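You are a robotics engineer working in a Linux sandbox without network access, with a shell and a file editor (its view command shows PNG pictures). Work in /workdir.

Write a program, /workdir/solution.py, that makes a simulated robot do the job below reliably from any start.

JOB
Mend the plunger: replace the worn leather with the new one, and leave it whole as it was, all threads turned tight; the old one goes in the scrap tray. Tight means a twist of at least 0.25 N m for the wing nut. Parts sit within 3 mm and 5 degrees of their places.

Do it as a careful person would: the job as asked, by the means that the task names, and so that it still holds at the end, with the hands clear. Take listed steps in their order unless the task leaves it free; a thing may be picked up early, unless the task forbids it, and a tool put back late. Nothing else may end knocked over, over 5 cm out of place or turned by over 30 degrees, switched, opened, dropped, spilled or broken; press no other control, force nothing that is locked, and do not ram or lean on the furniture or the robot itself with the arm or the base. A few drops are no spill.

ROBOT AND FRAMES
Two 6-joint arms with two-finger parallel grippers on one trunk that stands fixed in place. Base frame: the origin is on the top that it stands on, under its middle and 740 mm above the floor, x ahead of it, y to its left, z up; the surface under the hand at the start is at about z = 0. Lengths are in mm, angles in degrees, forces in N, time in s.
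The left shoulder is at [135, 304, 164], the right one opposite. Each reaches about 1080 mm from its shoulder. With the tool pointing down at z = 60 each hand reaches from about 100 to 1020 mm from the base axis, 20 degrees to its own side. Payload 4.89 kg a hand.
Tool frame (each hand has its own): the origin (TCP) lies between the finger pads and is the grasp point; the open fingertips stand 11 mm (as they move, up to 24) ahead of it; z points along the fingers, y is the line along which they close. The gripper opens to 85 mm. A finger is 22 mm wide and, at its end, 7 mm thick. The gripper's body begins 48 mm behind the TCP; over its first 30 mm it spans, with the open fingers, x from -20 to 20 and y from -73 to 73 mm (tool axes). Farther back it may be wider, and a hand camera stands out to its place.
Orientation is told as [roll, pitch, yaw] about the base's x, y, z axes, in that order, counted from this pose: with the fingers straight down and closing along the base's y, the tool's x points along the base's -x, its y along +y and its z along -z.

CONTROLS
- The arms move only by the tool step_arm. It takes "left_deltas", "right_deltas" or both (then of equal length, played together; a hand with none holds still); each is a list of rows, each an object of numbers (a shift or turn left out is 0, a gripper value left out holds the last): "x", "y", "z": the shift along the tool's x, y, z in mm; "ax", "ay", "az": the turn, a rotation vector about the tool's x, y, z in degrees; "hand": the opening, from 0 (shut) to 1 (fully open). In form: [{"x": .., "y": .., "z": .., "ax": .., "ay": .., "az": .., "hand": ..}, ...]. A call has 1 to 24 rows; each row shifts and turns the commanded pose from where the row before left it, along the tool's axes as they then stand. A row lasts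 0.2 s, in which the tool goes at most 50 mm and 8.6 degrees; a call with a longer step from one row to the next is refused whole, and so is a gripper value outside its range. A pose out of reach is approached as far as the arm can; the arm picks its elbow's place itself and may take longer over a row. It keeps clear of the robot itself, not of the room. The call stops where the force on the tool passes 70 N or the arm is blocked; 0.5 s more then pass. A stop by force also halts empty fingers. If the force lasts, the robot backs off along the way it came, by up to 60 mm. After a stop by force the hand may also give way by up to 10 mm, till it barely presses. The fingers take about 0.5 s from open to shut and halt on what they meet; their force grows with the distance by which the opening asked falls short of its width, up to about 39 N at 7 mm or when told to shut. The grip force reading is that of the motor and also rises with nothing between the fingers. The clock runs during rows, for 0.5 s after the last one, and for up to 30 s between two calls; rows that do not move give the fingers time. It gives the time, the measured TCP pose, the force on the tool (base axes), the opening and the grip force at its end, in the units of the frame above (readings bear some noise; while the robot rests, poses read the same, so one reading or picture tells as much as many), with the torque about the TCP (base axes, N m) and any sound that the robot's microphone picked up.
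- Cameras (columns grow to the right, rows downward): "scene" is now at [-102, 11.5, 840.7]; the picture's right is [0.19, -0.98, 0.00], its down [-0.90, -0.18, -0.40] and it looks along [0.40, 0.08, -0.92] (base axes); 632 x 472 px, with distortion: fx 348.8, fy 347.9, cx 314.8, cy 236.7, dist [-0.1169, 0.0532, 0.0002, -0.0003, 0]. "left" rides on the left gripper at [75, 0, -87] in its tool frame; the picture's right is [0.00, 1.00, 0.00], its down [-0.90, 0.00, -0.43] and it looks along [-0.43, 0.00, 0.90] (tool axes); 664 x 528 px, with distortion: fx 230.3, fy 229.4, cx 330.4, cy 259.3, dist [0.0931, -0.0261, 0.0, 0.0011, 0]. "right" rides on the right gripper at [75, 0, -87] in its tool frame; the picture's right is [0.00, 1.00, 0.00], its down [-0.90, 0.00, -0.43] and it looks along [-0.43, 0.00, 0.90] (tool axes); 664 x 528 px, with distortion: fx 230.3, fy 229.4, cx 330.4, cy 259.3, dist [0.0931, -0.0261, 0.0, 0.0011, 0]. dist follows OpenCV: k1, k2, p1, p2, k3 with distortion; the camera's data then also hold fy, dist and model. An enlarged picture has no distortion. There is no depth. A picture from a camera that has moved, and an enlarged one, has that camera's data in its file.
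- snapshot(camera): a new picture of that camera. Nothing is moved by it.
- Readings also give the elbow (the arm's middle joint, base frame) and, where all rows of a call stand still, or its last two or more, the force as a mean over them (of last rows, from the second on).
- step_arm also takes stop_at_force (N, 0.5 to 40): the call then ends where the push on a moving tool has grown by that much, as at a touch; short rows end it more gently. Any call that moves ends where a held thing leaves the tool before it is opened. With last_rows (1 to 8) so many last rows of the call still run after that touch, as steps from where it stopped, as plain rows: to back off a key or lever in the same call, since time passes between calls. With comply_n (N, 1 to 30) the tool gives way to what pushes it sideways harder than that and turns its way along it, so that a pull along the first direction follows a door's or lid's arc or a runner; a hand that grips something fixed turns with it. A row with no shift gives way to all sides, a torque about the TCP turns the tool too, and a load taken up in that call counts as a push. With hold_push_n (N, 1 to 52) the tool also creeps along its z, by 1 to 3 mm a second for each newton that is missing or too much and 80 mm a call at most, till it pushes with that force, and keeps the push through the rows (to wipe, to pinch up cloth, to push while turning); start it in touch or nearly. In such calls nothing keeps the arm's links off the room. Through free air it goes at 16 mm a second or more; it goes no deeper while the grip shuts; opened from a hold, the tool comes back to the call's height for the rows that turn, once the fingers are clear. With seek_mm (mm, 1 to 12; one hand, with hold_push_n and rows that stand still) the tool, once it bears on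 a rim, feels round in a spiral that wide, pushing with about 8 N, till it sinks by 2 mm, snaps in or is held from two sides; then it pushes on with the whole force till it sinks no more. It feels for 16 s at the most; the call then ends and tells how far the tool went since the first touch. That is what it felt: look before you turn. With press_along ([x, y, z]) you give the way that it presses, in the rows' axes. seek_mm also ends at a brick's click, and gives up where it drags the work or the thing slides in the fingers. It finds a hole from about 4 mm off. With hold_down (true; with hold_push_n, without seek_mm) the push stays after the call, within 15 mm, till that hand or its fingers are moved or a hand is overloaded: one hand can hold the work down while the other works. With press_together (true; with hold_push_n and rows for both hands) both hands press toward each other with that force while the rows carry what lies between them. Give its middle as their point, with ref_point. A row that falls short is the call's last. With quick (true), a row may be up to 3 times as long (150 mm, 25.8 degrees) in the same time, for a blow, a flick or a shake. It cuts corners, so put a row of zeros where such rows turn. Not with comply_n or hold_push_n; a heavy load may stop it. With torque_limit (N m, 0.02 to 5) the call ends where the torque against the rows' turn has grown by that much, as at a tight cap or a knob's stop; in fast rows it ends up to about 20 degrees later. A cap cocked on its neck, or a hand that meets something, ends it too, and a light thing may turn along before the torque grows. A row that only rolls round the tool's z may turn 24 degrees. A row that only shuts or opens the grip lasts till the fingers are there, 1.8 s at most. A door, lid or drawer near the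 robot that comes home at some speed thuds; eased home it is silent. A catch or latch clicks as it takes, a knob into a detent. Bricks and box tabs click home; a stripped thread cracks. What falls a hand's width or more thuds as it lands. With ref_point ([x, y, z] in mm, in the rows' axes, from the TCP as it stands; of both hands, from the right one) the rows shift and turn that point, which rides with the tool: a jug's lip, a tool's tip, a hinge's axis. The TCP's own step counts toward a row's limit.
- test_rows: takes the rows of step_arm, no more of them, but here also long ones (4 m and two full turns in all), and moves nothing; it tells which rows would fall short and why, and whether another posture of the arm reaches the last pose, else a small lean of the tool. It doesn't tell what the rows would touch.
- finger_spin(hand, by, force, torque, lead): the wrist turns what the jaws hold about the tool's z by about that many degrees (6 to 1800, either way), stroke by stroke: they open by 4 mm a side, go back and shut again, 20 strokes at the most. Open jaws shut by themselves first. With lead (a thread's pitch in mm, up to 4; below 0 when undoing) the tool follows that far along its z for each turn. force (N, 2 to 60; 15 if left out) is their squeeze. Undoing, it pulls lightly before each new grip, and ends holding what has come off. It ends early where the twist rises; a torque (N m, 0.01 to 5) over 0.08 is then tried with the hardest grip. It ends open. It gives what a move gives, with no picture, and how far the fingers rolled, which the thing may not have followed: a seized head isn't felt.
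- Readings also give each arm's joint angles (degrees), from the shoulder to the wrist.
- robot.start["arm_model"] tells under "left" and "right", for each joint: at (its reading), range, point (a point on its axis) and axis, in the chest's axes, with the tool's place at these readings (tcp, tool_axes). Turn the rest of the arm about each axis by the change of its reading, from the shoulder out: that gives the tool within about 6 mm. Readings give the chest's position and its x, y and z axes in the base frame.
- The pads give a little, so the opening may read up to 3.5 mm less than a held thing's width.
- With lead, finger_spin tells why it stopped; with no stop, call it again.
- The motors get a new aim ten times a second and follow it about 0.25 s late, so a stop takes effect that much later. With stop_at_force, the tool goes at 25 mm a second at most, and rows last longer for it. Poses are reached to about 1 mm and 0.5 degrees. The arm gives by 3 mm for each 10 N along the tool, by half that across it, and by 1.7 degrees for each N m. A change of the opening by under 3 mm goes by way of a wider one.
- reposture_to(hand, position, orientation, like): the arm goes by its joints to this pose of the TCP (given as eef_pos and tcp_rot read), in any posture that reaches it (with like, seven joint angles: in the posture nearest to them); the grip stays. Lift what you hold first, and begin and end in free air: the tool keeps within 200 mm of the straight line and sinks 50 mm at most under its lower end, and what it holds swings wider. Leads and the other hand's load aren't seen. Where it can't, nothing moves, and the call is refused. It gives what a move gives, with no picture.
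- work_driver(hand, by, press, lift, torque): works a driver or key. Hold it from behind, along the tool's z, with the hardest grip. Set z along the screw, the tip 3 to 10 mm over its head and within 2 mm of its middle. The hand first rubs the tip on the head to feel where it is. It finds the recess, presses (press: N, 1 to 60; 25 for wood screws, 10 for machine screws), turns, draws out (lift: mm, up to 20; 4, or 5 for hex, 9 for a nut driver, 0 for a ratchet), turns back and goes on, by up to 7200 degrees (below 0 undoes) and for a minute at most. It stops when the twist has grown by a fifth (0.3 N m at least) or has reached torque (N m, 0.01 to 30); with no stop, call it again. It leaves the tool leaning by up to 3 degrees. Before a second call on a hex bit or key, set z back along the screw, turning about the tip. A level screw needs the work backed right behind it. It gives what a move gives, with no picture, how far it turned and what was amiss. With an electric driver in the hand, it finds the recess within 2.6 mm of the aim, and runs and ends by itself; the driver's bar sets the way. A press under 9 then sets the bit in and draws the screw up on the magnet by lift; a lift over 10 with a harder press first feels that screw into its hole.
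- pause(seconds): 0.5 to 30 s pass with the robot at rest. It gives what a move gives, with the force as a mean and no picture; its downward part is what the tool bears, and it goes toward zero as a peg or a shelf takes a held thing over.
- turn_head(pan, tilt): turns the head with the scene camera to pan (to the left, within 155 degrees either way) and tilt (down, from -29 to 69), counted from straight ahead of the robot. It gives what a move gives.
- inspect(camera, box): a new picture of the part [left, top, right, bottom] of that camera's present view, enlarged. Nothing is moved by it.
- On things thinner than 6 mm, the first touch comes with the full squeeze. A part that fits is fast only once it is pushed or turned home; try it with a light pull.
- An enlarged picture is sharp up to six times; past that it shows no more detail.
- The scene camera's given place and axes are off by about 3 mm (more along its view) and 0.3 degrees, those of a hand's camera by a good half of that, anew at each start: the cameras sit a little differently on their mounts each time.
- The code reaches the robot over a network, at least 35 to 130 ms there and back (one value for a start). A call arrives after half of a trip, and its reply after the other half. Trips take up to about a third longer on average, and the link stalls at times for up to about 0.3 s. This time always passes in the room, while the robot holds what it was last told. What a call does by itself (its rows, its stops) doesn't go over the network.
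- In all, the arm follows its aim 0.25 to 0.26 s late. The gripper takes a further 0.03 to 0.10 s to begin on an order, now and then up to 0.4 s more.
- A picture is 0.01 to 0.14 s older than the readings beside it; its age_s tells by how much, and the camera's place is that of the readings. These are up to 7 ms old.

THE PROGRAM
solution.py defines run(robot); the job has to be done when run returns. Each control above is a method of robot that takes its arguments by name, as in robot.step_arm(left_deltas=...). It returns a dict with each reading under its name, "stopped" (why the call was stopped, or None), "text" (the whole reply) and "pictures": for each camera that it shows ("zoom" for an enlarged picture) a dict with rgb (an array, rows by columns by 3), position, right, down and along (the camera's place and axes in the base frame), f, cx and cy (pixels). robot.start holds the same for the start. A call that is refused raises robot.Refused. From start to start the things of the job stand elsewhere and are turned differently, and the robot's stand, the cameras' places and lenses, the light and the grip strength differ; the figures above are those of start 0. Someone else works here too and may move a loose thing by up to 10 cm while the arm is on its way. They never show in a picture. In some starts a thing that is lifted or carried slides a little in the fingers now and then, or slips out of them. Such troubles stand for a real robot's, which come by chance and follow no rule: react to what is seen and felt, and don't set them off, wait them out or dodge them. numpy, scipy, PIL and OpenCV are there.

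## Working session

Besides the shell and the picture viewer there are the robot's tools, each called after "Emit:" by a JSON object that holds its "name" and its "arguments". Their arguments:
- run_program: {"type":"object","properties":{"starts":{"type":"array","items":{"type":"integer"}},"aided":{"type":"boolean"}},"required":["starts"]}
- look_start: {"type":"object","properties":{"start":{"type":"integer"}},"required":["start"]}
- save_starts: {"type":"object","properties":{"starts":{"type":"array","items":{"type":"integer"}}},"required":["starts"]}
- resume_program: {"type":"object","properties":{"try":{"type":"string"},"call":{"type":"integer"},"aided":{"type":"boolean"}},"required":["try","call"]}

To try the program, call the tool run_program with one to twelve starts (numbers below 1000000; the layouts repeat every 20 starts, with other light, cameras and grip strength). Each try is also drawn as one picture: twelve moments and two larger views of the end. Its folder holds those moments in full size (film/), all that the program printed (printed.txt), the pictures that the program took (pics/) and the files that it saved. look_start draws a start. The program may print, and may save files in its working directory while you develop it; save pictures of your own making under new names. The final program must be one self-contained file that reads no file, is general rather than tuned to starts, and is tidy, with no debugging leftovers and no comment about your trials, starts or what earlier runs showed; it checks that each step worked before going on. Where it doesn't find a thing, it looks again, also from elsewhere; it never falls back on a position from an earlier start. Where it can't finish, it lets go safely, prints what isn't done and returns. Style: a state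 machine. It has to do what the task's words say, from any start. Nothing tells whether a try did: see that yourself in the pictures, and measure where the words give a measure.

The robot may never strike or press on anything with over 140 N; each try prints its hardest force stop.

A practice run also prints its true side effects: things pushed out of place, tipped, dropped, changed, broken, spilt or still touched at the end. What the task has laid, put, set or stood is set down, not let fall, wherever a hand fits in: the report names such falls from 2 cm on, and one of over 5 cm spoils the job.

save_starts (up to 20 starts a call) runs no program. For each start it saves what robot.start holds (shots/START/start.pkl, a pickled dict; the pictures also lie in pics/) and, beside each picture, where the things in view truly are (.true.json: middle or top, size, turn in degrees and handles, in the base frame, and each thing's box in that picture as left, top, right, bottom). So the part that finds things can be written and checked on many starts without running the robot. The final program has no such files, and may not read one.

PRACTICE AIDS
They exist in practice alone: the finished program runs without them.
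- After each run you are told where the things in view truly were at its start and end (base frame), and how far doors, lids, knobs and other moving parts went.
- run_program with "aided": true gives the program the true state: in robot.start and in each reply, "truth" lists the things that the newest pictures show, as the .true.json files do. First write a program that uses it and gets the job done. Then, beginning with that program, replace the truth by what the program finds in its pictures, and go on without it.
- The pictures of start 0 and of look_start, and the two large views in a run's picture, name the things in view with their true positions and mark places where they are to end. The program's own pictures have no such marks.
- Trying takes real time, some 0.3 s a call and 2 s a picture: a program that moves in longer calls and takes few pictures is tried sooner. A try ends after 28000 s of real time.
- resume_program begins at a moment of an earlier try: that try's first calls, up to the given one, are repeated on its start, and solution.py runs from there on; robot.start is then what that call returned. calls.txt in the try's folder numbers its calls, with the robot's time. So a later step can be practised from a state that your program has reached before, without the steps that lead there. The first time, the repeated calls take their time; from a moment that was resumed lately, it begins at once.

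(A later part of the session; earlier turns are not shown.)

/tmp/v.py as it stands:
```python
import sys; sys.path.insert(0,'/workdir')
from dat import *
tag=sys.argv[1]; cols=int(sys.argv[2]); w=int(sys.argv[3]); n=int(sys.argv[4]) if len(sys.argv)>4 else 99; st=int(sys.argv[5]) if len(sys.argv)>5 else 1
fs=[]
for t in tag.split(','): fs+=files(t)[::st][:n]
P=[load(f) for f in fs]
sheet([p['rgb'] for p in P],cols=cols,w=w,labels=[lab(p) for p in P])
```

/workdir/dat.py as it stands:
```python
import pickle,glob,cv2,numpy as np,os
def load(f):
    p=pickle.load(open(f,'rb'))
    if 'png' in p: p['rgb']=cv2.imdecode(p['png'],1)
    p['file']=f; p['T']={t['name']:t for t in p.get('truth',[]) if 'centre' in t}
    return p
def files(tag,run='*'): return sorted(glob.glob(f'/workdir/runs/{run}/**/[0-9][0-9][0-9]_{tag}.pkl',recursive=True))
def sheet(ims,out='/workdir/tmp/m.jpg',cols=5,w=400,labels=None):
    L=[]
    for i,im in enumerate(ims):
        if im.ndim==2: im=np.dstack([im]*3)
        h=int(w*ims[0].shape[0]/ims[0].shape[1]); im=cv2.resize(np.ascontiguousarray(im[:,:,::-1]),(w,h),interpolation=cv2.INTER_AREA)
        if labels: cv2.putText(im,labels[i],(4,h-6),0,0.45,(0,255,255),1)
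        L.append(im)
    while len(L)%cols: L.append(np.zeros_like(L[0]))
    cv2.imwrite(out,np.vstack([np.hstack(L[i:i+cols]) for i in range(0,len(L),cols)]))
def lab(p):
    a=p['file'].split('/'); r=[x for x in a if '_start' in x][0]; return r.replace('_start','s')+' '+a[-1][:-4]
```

View /workdir/tmp/m.jpg

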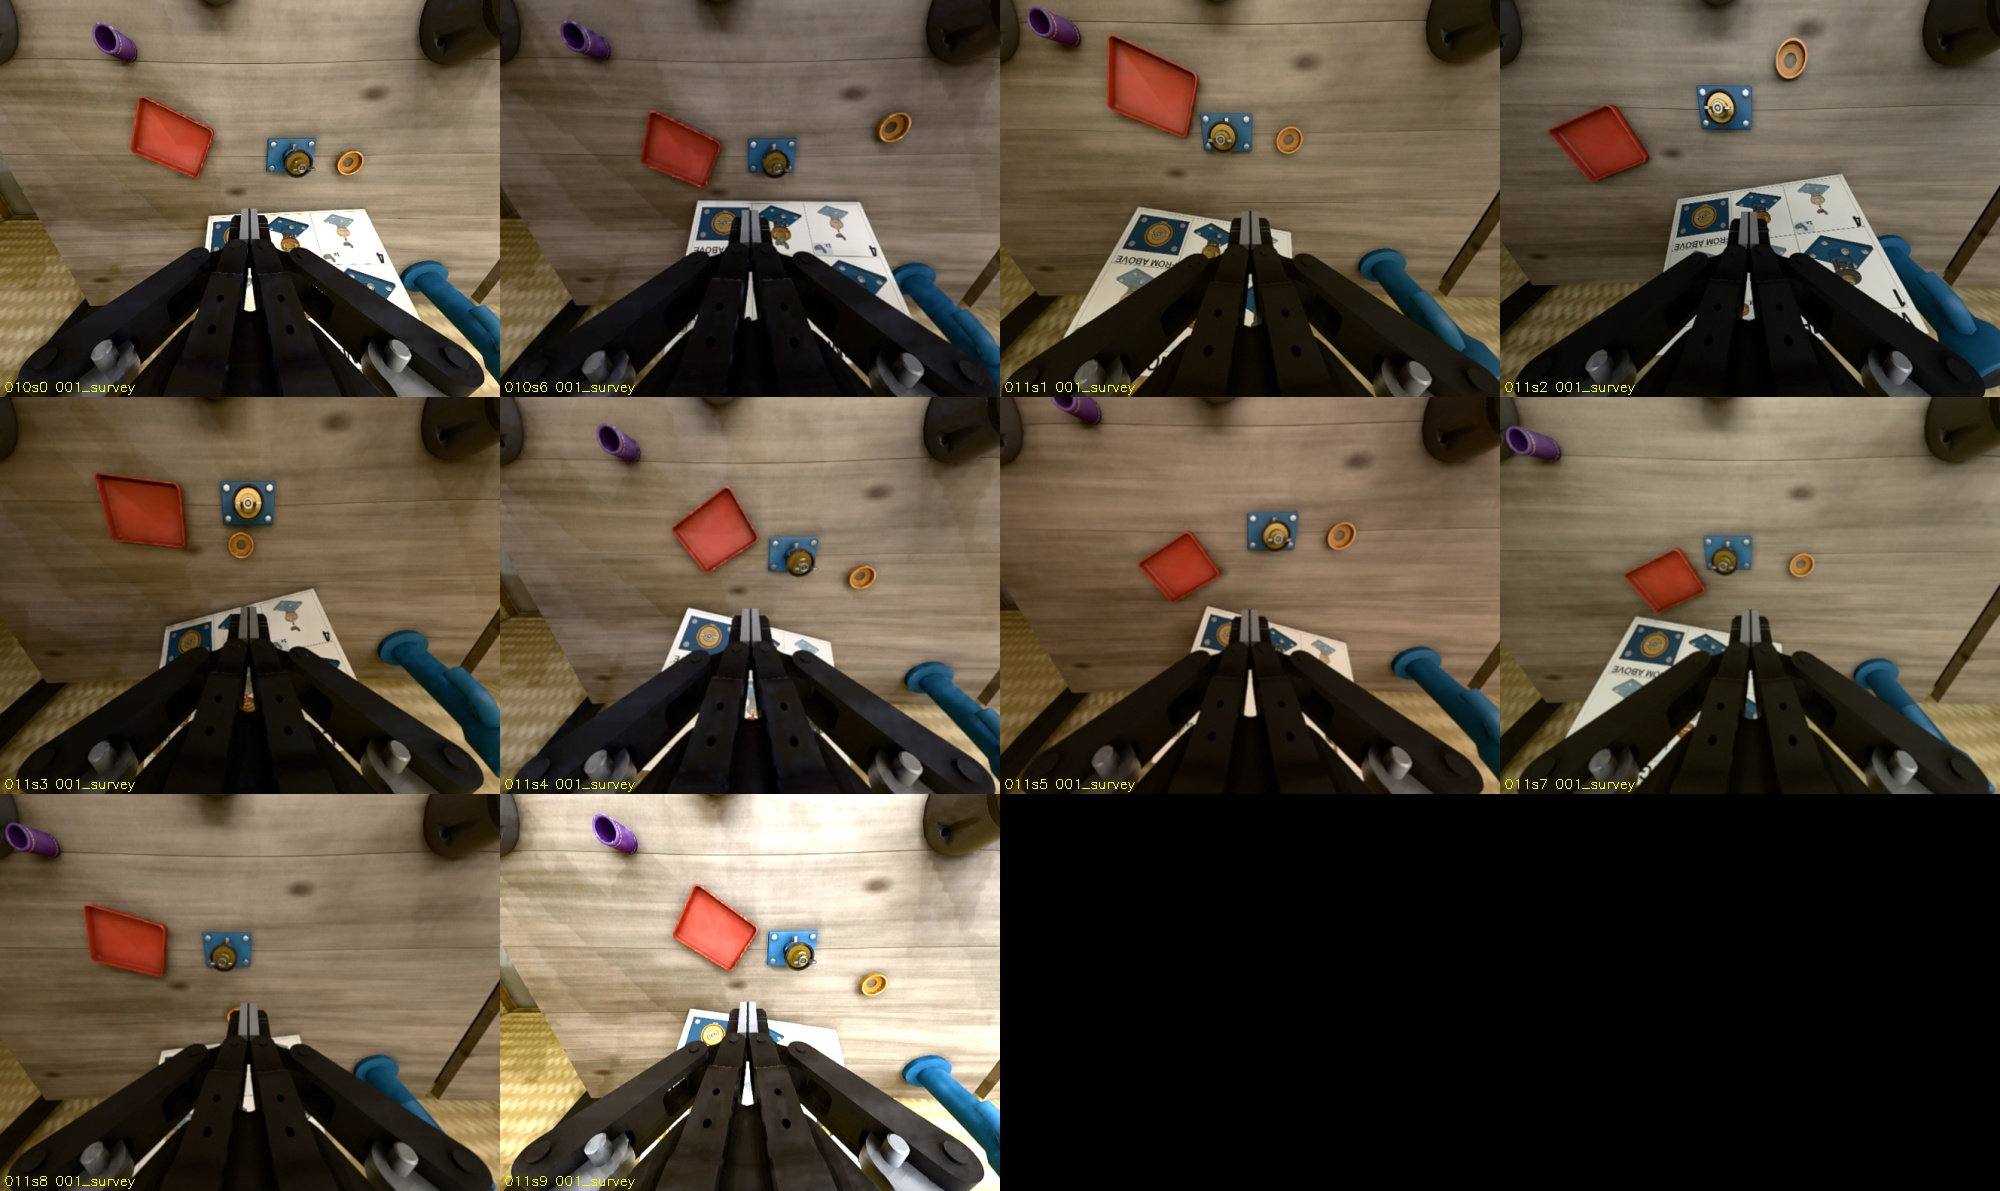

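```bash
cd /workdir; python /tmp/v.py cal 5 400 20 2
```

```text
(no output)
```

View /workdir/tmp/m.jpg

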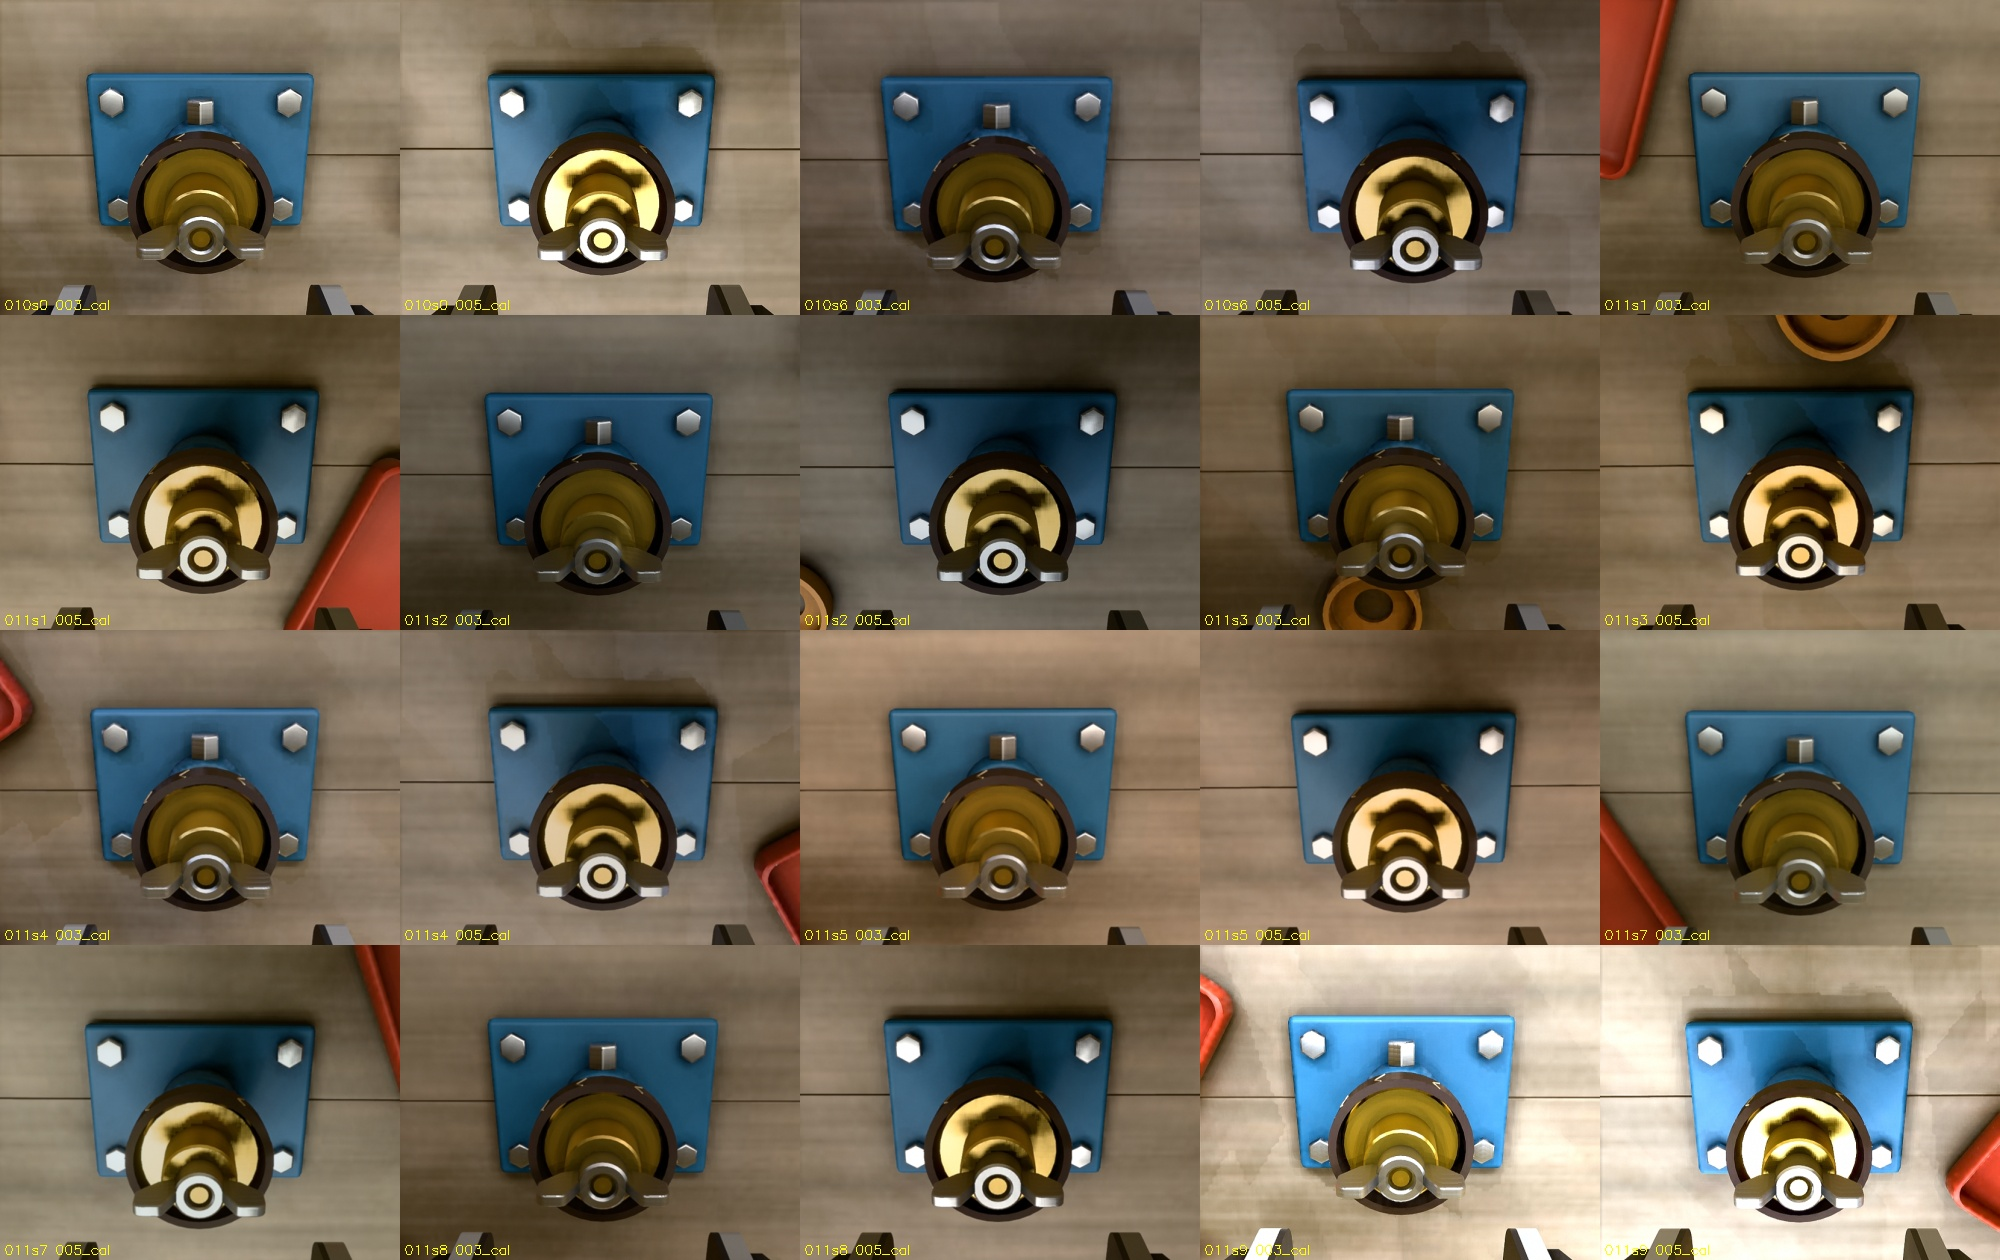

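```bash
cd /workdir; python /tmp/v.py "near_wing nut,near_follower,near_new leather" 6 333 8; cp tmp/m.jpg tmp/m1.jpg; python /tmp/v.py "held_wing nut,held_follower,held_new leather" 6 333 8 ; cp tmp/m.jpg tmp/m2.jpg; python /tmp/v.py "stack_follower,stack_worn,stack_bare,on_new leather,on_follower,on_wing nut" 5 400 5 2
```

```text
(no output)
```

View /workdir/tmp/m1.jpg

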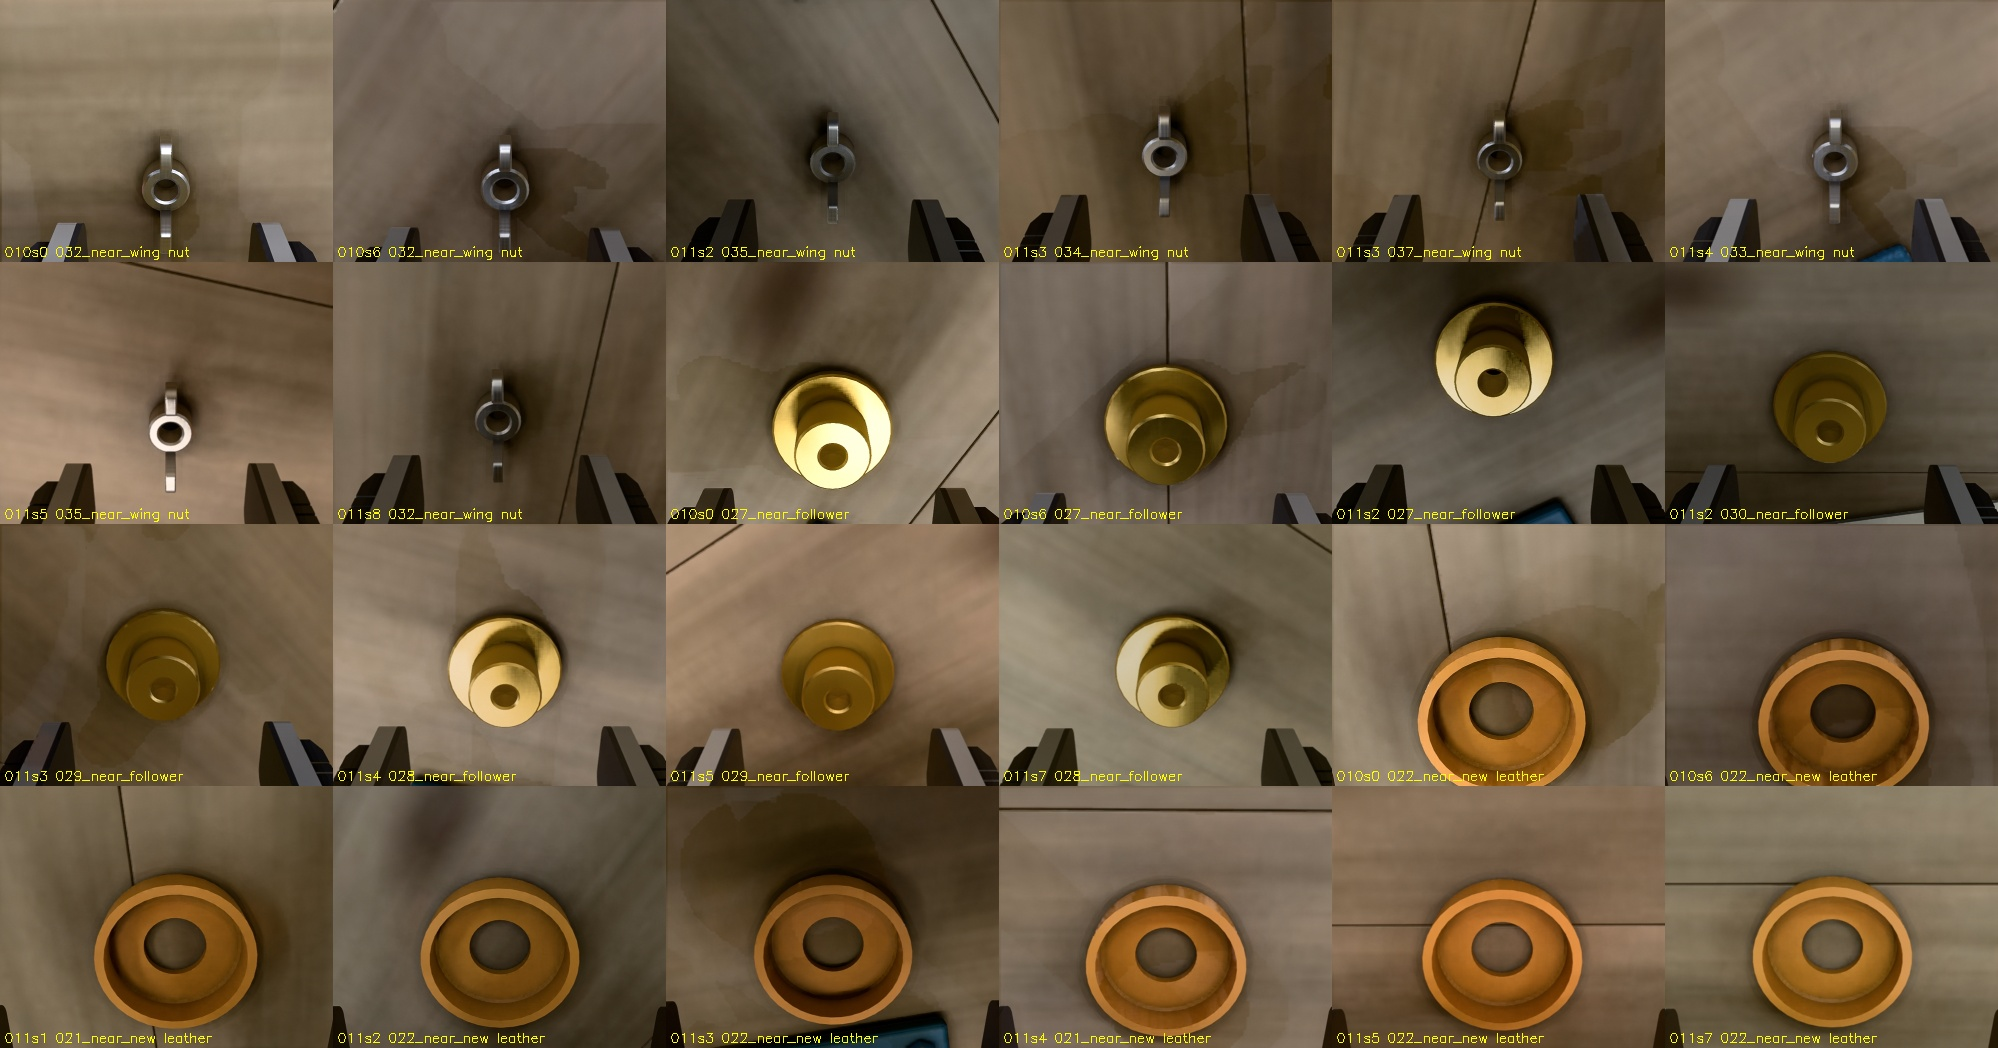

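View /workdir/tmp/m2.jpg

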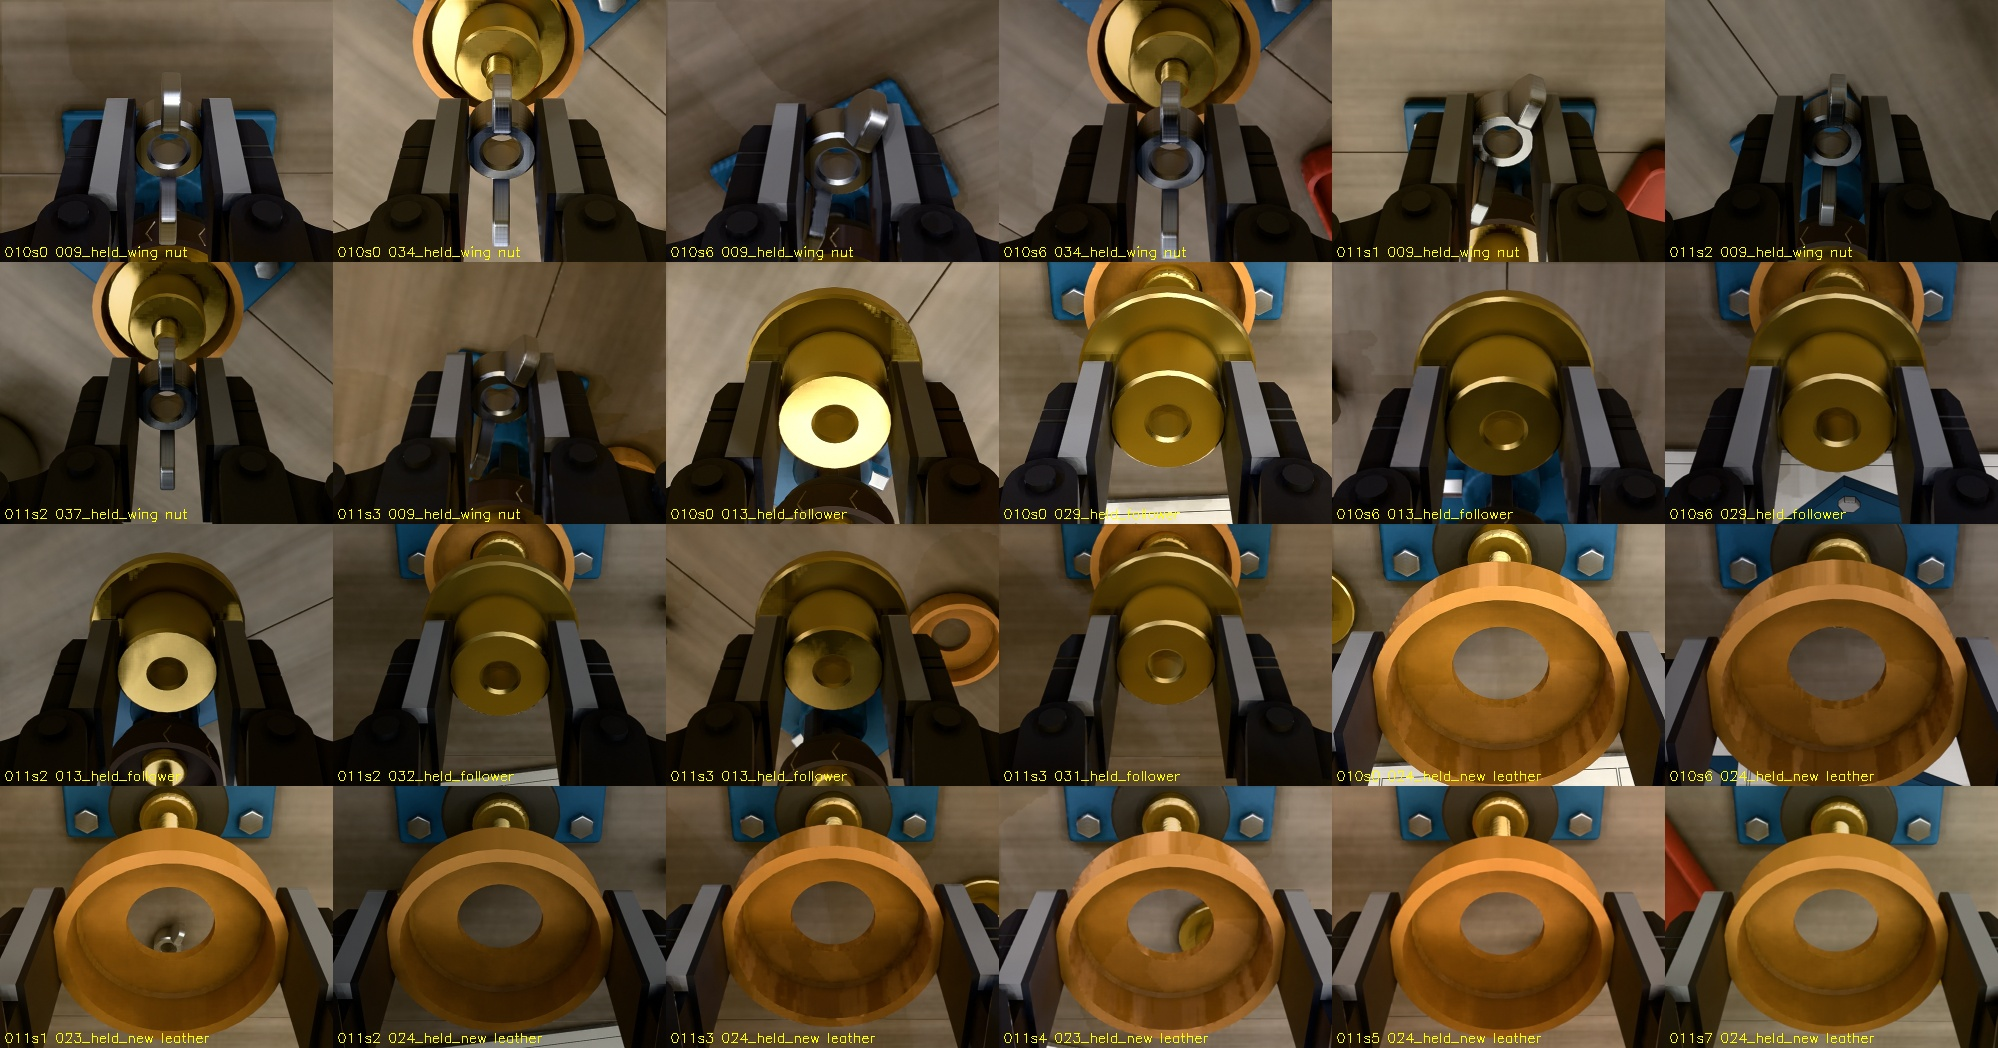

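View /workdir/tmp/m.jpg

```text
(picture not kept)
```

```bash
cd /workdir
cp /tmp/v.py v.py
python - <<'E'
from dat import *
fs=[files('near_nut_on','011_start5')[0],files('cal','011_start5')[2],files('held_wing nut','010_start6')[0],files('on_wing nut','011_start4')[0],files('stack_bare','011_start5')[0],files('grip_wing nut','011_start9')[1]]
P=[load(f) for f in fs]
for p in P: print(lab(p),p['f'],p['cx'],p['cy'],p['tcp'],p['rot'],np.round(p['position'],2),p['along'])
print([k for k in P[0]])
sheet([p['rgb'] for p in P],cols=3,w=664,labels=[lab(p) for p in P])
p=load(files('survey')[0]); print({k:v for k,v in p.items() if k not in('rgb','png','truth','T')})
for t in p['truth']: print(t)
E
```

```text
011s5 007_near_nut_on 891.0 333.8 304.5 [249.6 100.1 140.1] [0.3, 0.1, -90.2] [249.2 175.8 228.7] [ 0.0026 -0.4304 -0.9026]
011s5 005_cal 846.6 333.8 395.7 [250.3 100.6 171.3] [0.0, 0.3, 179.8] [324.9 101.3 259.7] [-4.268e-01 -2.000e-04 -9.044e-01]
010s6 009_held_wing nut 1083.5 334.0 114.6 [203.5 155.3 151.4] [-0.1, -0.2, -29.8] [138.7 193.3 238.7] [ 0.3779 -0.2165 -0.9002]
011s4 038_on_wing nut 891.0 333.8 304.5 [299.6 150.2 167.1] [0.0, 0.0, 46.6] [247.9  95.  254.8] [ 0.2943  0.3119 -0.9033]
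011s5 020_stack_bare 891.0 333.8 304.5 [252.4 103.7 149.8] [-0.1, 0.3, -0.1] [178.2 105.1 238.1] [ 0.4244 -0.0022 -0.9055]
011s9 034_grip_wing nut 951.8 333.9 100.6 [211.9 237.2  26.5] [0.3, -0.1, -51.4] [164.9 296.9 114.2] [ 0.2726 -0.3344 -0.9022]
['position', 'right', 'down', 'along', 'f', 'cx', 'cy', 'age_s', 'png', 'tag', 'truth', 'tcp', 'rot', 'opening', 'rgb', 'file', 'T']
{'position': array([206.3,  49.1, 417.8]), 'right': array([0.0019, 1.    , 0.005 ]), 'down': array([ 0.9048, -0.0039,  0.4259]), 'along': array([ 0.4259,  0.0037, -0.9048]), 'f': 230.3, 'cx': 330.4, 'cy': 259.3, 'fy': 229.4, 'dist': array([ 0.0931, -0.0261,  0.    ,  0.0011,  0.    ]), 'model': 'radial', 'age_s': 0.023, 'tag': 'survey', 'tcp': array([280.2,  49.5, 329.7]), 'rot': [0.3, 0.3, -0.1], 'opening': 0.1, 'file': '/workdir/runs/010_start0/data/001_survey.pkl'}
{'name': 'new leather', 'centre': [317.0, 287.0, 8.0], 'size': [56.0, 56.0, 16.0], 'yaw': -13.0, 'tilt': 0, 'foot_top_z': [0.0, 16.0]}
{'name': 'follower', 'centre': [300.0, 150.0, 81.0], 'size': [46.0, 46.0, 27.0], 'yaw': -90.0, 'tilt': 0, 'foot_top_z': [68.0, 94.0]}
{'name': 'wing nut', 'centre': [300.0, 150.0, 105.0], 'size': [42.0, 17.0, 22.0], 'yaw': -90.0, 'tilt': 0, 'foot_top_z': [94.0, 116.0]}
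{'name': 'worn leather', 'centre': [300.0, 150.0, 72.0], 'size': [56.0, 56.0, 16.0], 'yaw': -90.0, 'tilt': 0, 'foot_top_z': [64.0, 80.0]}
{'name': 'scrap tray', 'top': [265.0, -115.0, 4.0], 'size': [136.0, 106.0], 'yaw': -115.0}
{'name': 'scrap tray', 'centre': [265.0, -115.0, 11.0], 'size': [150.0, 120.0, 22.0], 'yaw': -115.0, 'tilt': 0, 'foot_top_z': [0.0, 22.0]}
{'name': 'leaflet', 'centre': [552.0, 155.0, 133.0], 'size': [420.0, 193.0, 265.0], 'yaw': -87.0, 'tilt': 0, 'foot_top_z': [0.0, 265.0]}
{'name': 'woven grip', 'centre': [110.0, -170.0, 28.0], 'size': [37.0, 37.0, 55.0], 'yaw': -77.0, 'tilt': 0, 'foot_top_z': [0.0, 55.0]}
```

View /workdir/tmp/m.jpg

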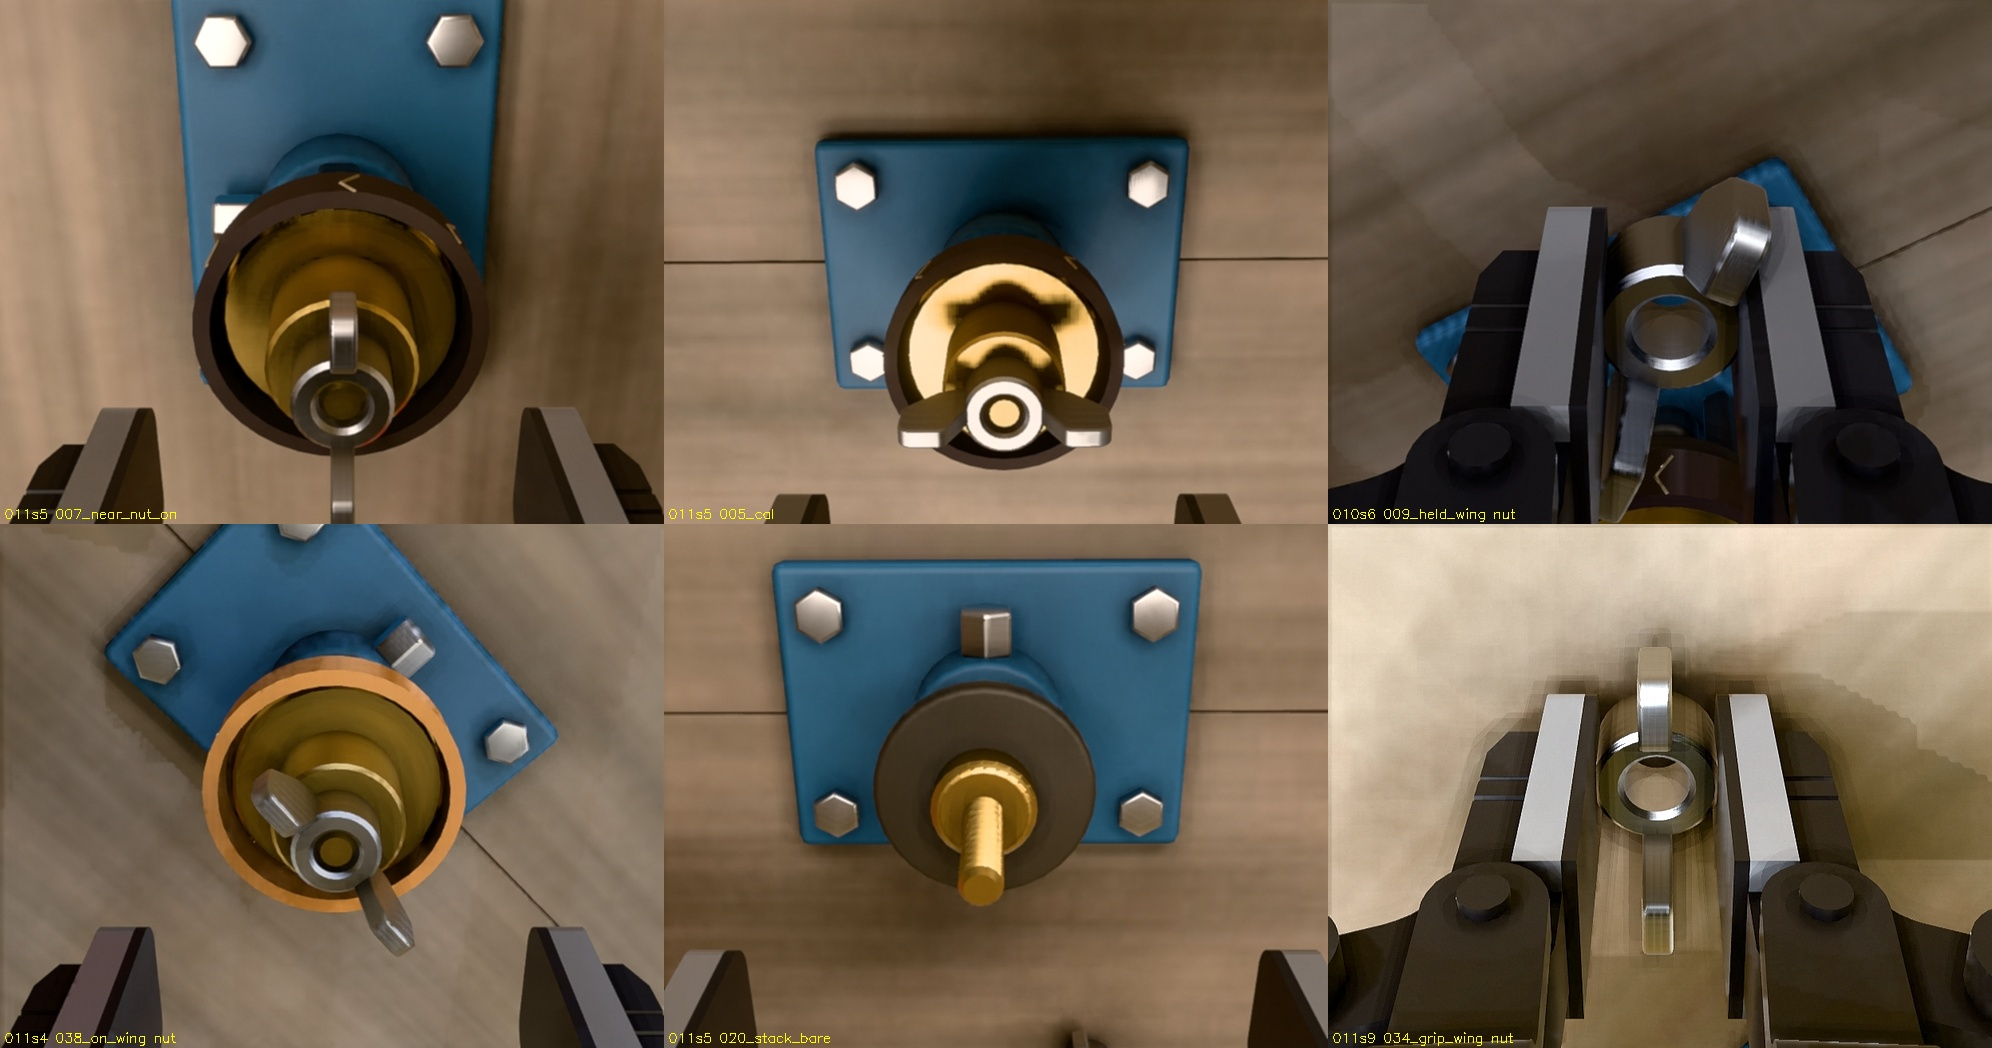

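```bash
cd /workdir; python - <<'E'
import pickle,numpy as np
from scipy.spatial.transform import Rotation as Rot
for s in range(20):
    d=pickle.load(open(f'shots/{s}/start.pkl','rb')); p=d['pictures']['right']
    R=Rot.from_euler('xyz',d['right_tcp_rot'],degrees=True).as_matrix()@np.diag([-1.,1,-1])
    print(s,np.round(R.T@(p['position']-np.array(d['right_eef_pos'])),1),np.round(R.T@p['along'],3),p['f'],p['cx'],p['cy'],np.round(p['dist'],3),p['rgb'].shape,int(np.median(p['rgb'][:250])), d['right_eef_pos'],d['left_eef_pos'])
E
ls runs/00[2-5]*/pics | head -60 | tr '\n' ' '
```

```text
0 [ 73.8   0.  -87.9] [-0.43  -0.     0.903] 230.3 330.4 259.3 [ 0.093 -0.026  0.     0.001  0.   ] (528, 664, 3) 125 [474.6, 4.0, 384.4] [542.6, 574.0, 320.3]
1 [ 75.6  -1.  -87.8] [-0.431  0.     0.902] 230.3 330.4 259.3 [ 0.093 -0.026  0.     0.001  0.   ] (528, 664, 3) 104 [512.6, -227.9, 324.6] [567.4, 293.0, 387.1]
2 [ 74.5   0.8 -87.9] [-0.431 -0.001  0.902] 230.3 330.4 259.3 [ 0.093 -0.026  0.     0.001  0.   ] (528, 664, 3) 74 [653.6, -281.9, 316.5] [543.8, 138.0, 316.7]
3 [ 76.1  -0.6 -88.1] [-0.429  0.002  0.903] 230.3 330.4 259.3 [ 0.093 -0.026  0.     0.001  0.   ] (528, 664, 3) 78 [517.9, -215.6, 346.0] [614.2, 304.8, 340.6]
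4 [ 75.6  -0.7 -87.6] [-0.429  0.     0.903] 230.3 330.4 259.3 [ 0.093 -0.026  0.     0.001  0.   ] (528, 664, 3) 97 [560.6, 24.8, 320.8] [430.6, 447.3, 309.9]
5 [ 75.    1.1 -87.9] [-0.43   0.     0.903] 230.3 330.4 259.3 [ 0.093 -0.026  0.     0.001  0.   ] (528, 664, 3) 104 [560.0, -30.9, 322.5] [629.7, 470.7, 336.8]
6 [ 74.6   0.4 -87.9] [-0.432 -0.001  0.902] 230.3 330.4 259.3 [ 0.093 -0.026  0.     0.001  0.   ] (528, 664, 3) 91 [473.9, 28.3, 387.5] [458.7, 379.0, 348.4]
7 [ 74.1   0.9 -88.2] [-0.431  0.     0.902] 230.3 330.4 259.3 [ 0.093 -0.026  0.     0.001  0.   ] (528, 664, 3) 124 [653.2, -281.9, 272.1] [523.9, 200.4, 369.2]
8 [ 74.7  -0.4 -87.8] [-0.43   0.     0.903] 230.3 330.4 259.3 [ 0.093 -0.026  0.     0.001  0.   ] (528, 664, 3) 99 [653.4, -282.1, 271.9] [466.4, 88.6, 395.8]
9 [ 75.    0.9 -87.5] [-0.43   0.     0.903] 230.3 330.4 259.3 [ 0.093 -0.026  0.     0.001  0.   ] (528, 664, 3) 190 [474.6, -5.4, 349.1] [533.6, 583.9, 379.3]
10 [ 75.8   0.3 -87.6] [-0.431  0.001  0.902] 230.3 330.4 259.3 [ 0.093 -0.026  0.     0.001  0.   ] (528, 664, 3) 109 [467.2, -84.5, 400.2] [493.9, 266.0, 391.6]
11 [ 74.4   0.1 -87.9] [-0.43  -0.001  0.903] 230.3 330.4 259.3 [ 0.093 -0.026  0.     0.001  0.   ] (528, 664, 3) 111 [535.9, -166.2, 383.1] [513.9, 225.2, 358.0]
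12 [ 75.2   1.1 -88. ] [-0.43  -0.002  0.903] 230.3 330.4 259.3 [ 0.093 -0.026  0.     0.001  0.   ] (528, 664, 3) 99 [472.8, 40.6, 297.9] [432.2, 457.9, 332.6]
13 [ 74.5   0.8 -87.9] [-0.431  0.001  0.902] 230.3 330.4 259.3 [ 0.093 -0.026  0.     0.001  0.   ] (528, 664, 3) 82 [511.1, -231.5, 376.3] [532.7, 175.6, 395.4]
14 [ 75.8  -0.5 -88. ] [-0.432 -0.     0.902] 230.3 330.4 259.3 [ 0.093 -0.026  0.     0.001  0.   ] (528, 664, 3) 82 [549.0, -114.9, 341.7] [507.7, 468.4, 376.0]
15 [ 75.   -1.3 -87.8] [-0.43   0.     0.903] 230.3 330.4 259.3 [ 0.093 -0.026  0.     0.001  0.   ] (528, 664, 3) 115 [560.6, 15.5, 323.7] [575.7, 544.2, 311.4]
16 [ 75.7   0.6 -87.8] [-0.432 -0.001  0.902] 230.3 330.4 259.3 [ 0.093 -0.026  0.     0.001  0.   ] (528, 664, 3) 108 [533.7, -172.7, 321.8] [517.4, 217.0, 377.7]
17 [ 74.2  -0.5 -87.9] [-0.432 -0.     0.902] 230.3 330.4 259.3 [ 0.093 -0.026  0.     0.001  0.   ] (528, 664, 3) 99 [535.0, -169.5, 292.4] [568.7, 348.8, 307.7]
18 [ 76.1   0.4 -87.9] [-0.429 -0.002  0.903] 230.3 330.4 259.3 [ 0.093 -0.026  0.     0.001  0.   ] (528, 664, 3) 92 [556.4, -73.5, 350.3] [671.4, 408.3, 303.2]
19 [ 76.1   0.2 -87.9] [-0.433 -0.     0.901] 230.3 330.4 259.3 [ 0.093 -0.026  0.     0.001  0.   ] (528, 664, 3) 80 [388.6, -4.7, 382.7] [577.9, 520.2, 354.8]
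runs/002_start1/pics: 000_left.json 000_left.png 000_right.json 000_right.png 000_scene.json 000_scene.png  runs/003_start0/pics: 000_left.json 000_left.png 000_right.json 000_right.png 000_scene.json 000_scene.png 001_zoom.json 001_zoom.png 002_zoom.json 002_zoom.png 003_zoom.json 003_zoom.png 004_zoom.json 004_zoom.png 005_zoom.json 005_zoom.png 007_right.json 007_right.png 009_right.json 009_right.png 010_zoom.json 010_zoom.png 014_right.json 014_right.png 015_zoom.json 015_zoom.png 019_right.json 019_right.png 020_zoom.json 020_zoom.png  runs/004_start0/pics: 000_left.json 000_left.png 000_right.json 000_right.png 000_scene.json 000_scene.png 005_zoom.json 005_zoom.png 009_zoom.json 009_zoom.png 011_zoom.json 011_zoom.png 012_zoom.json 012_zoom.png 014_zoom.json 014_zoom.png 016_zoom.json 016_zoom.png 019_zoom.json 
```

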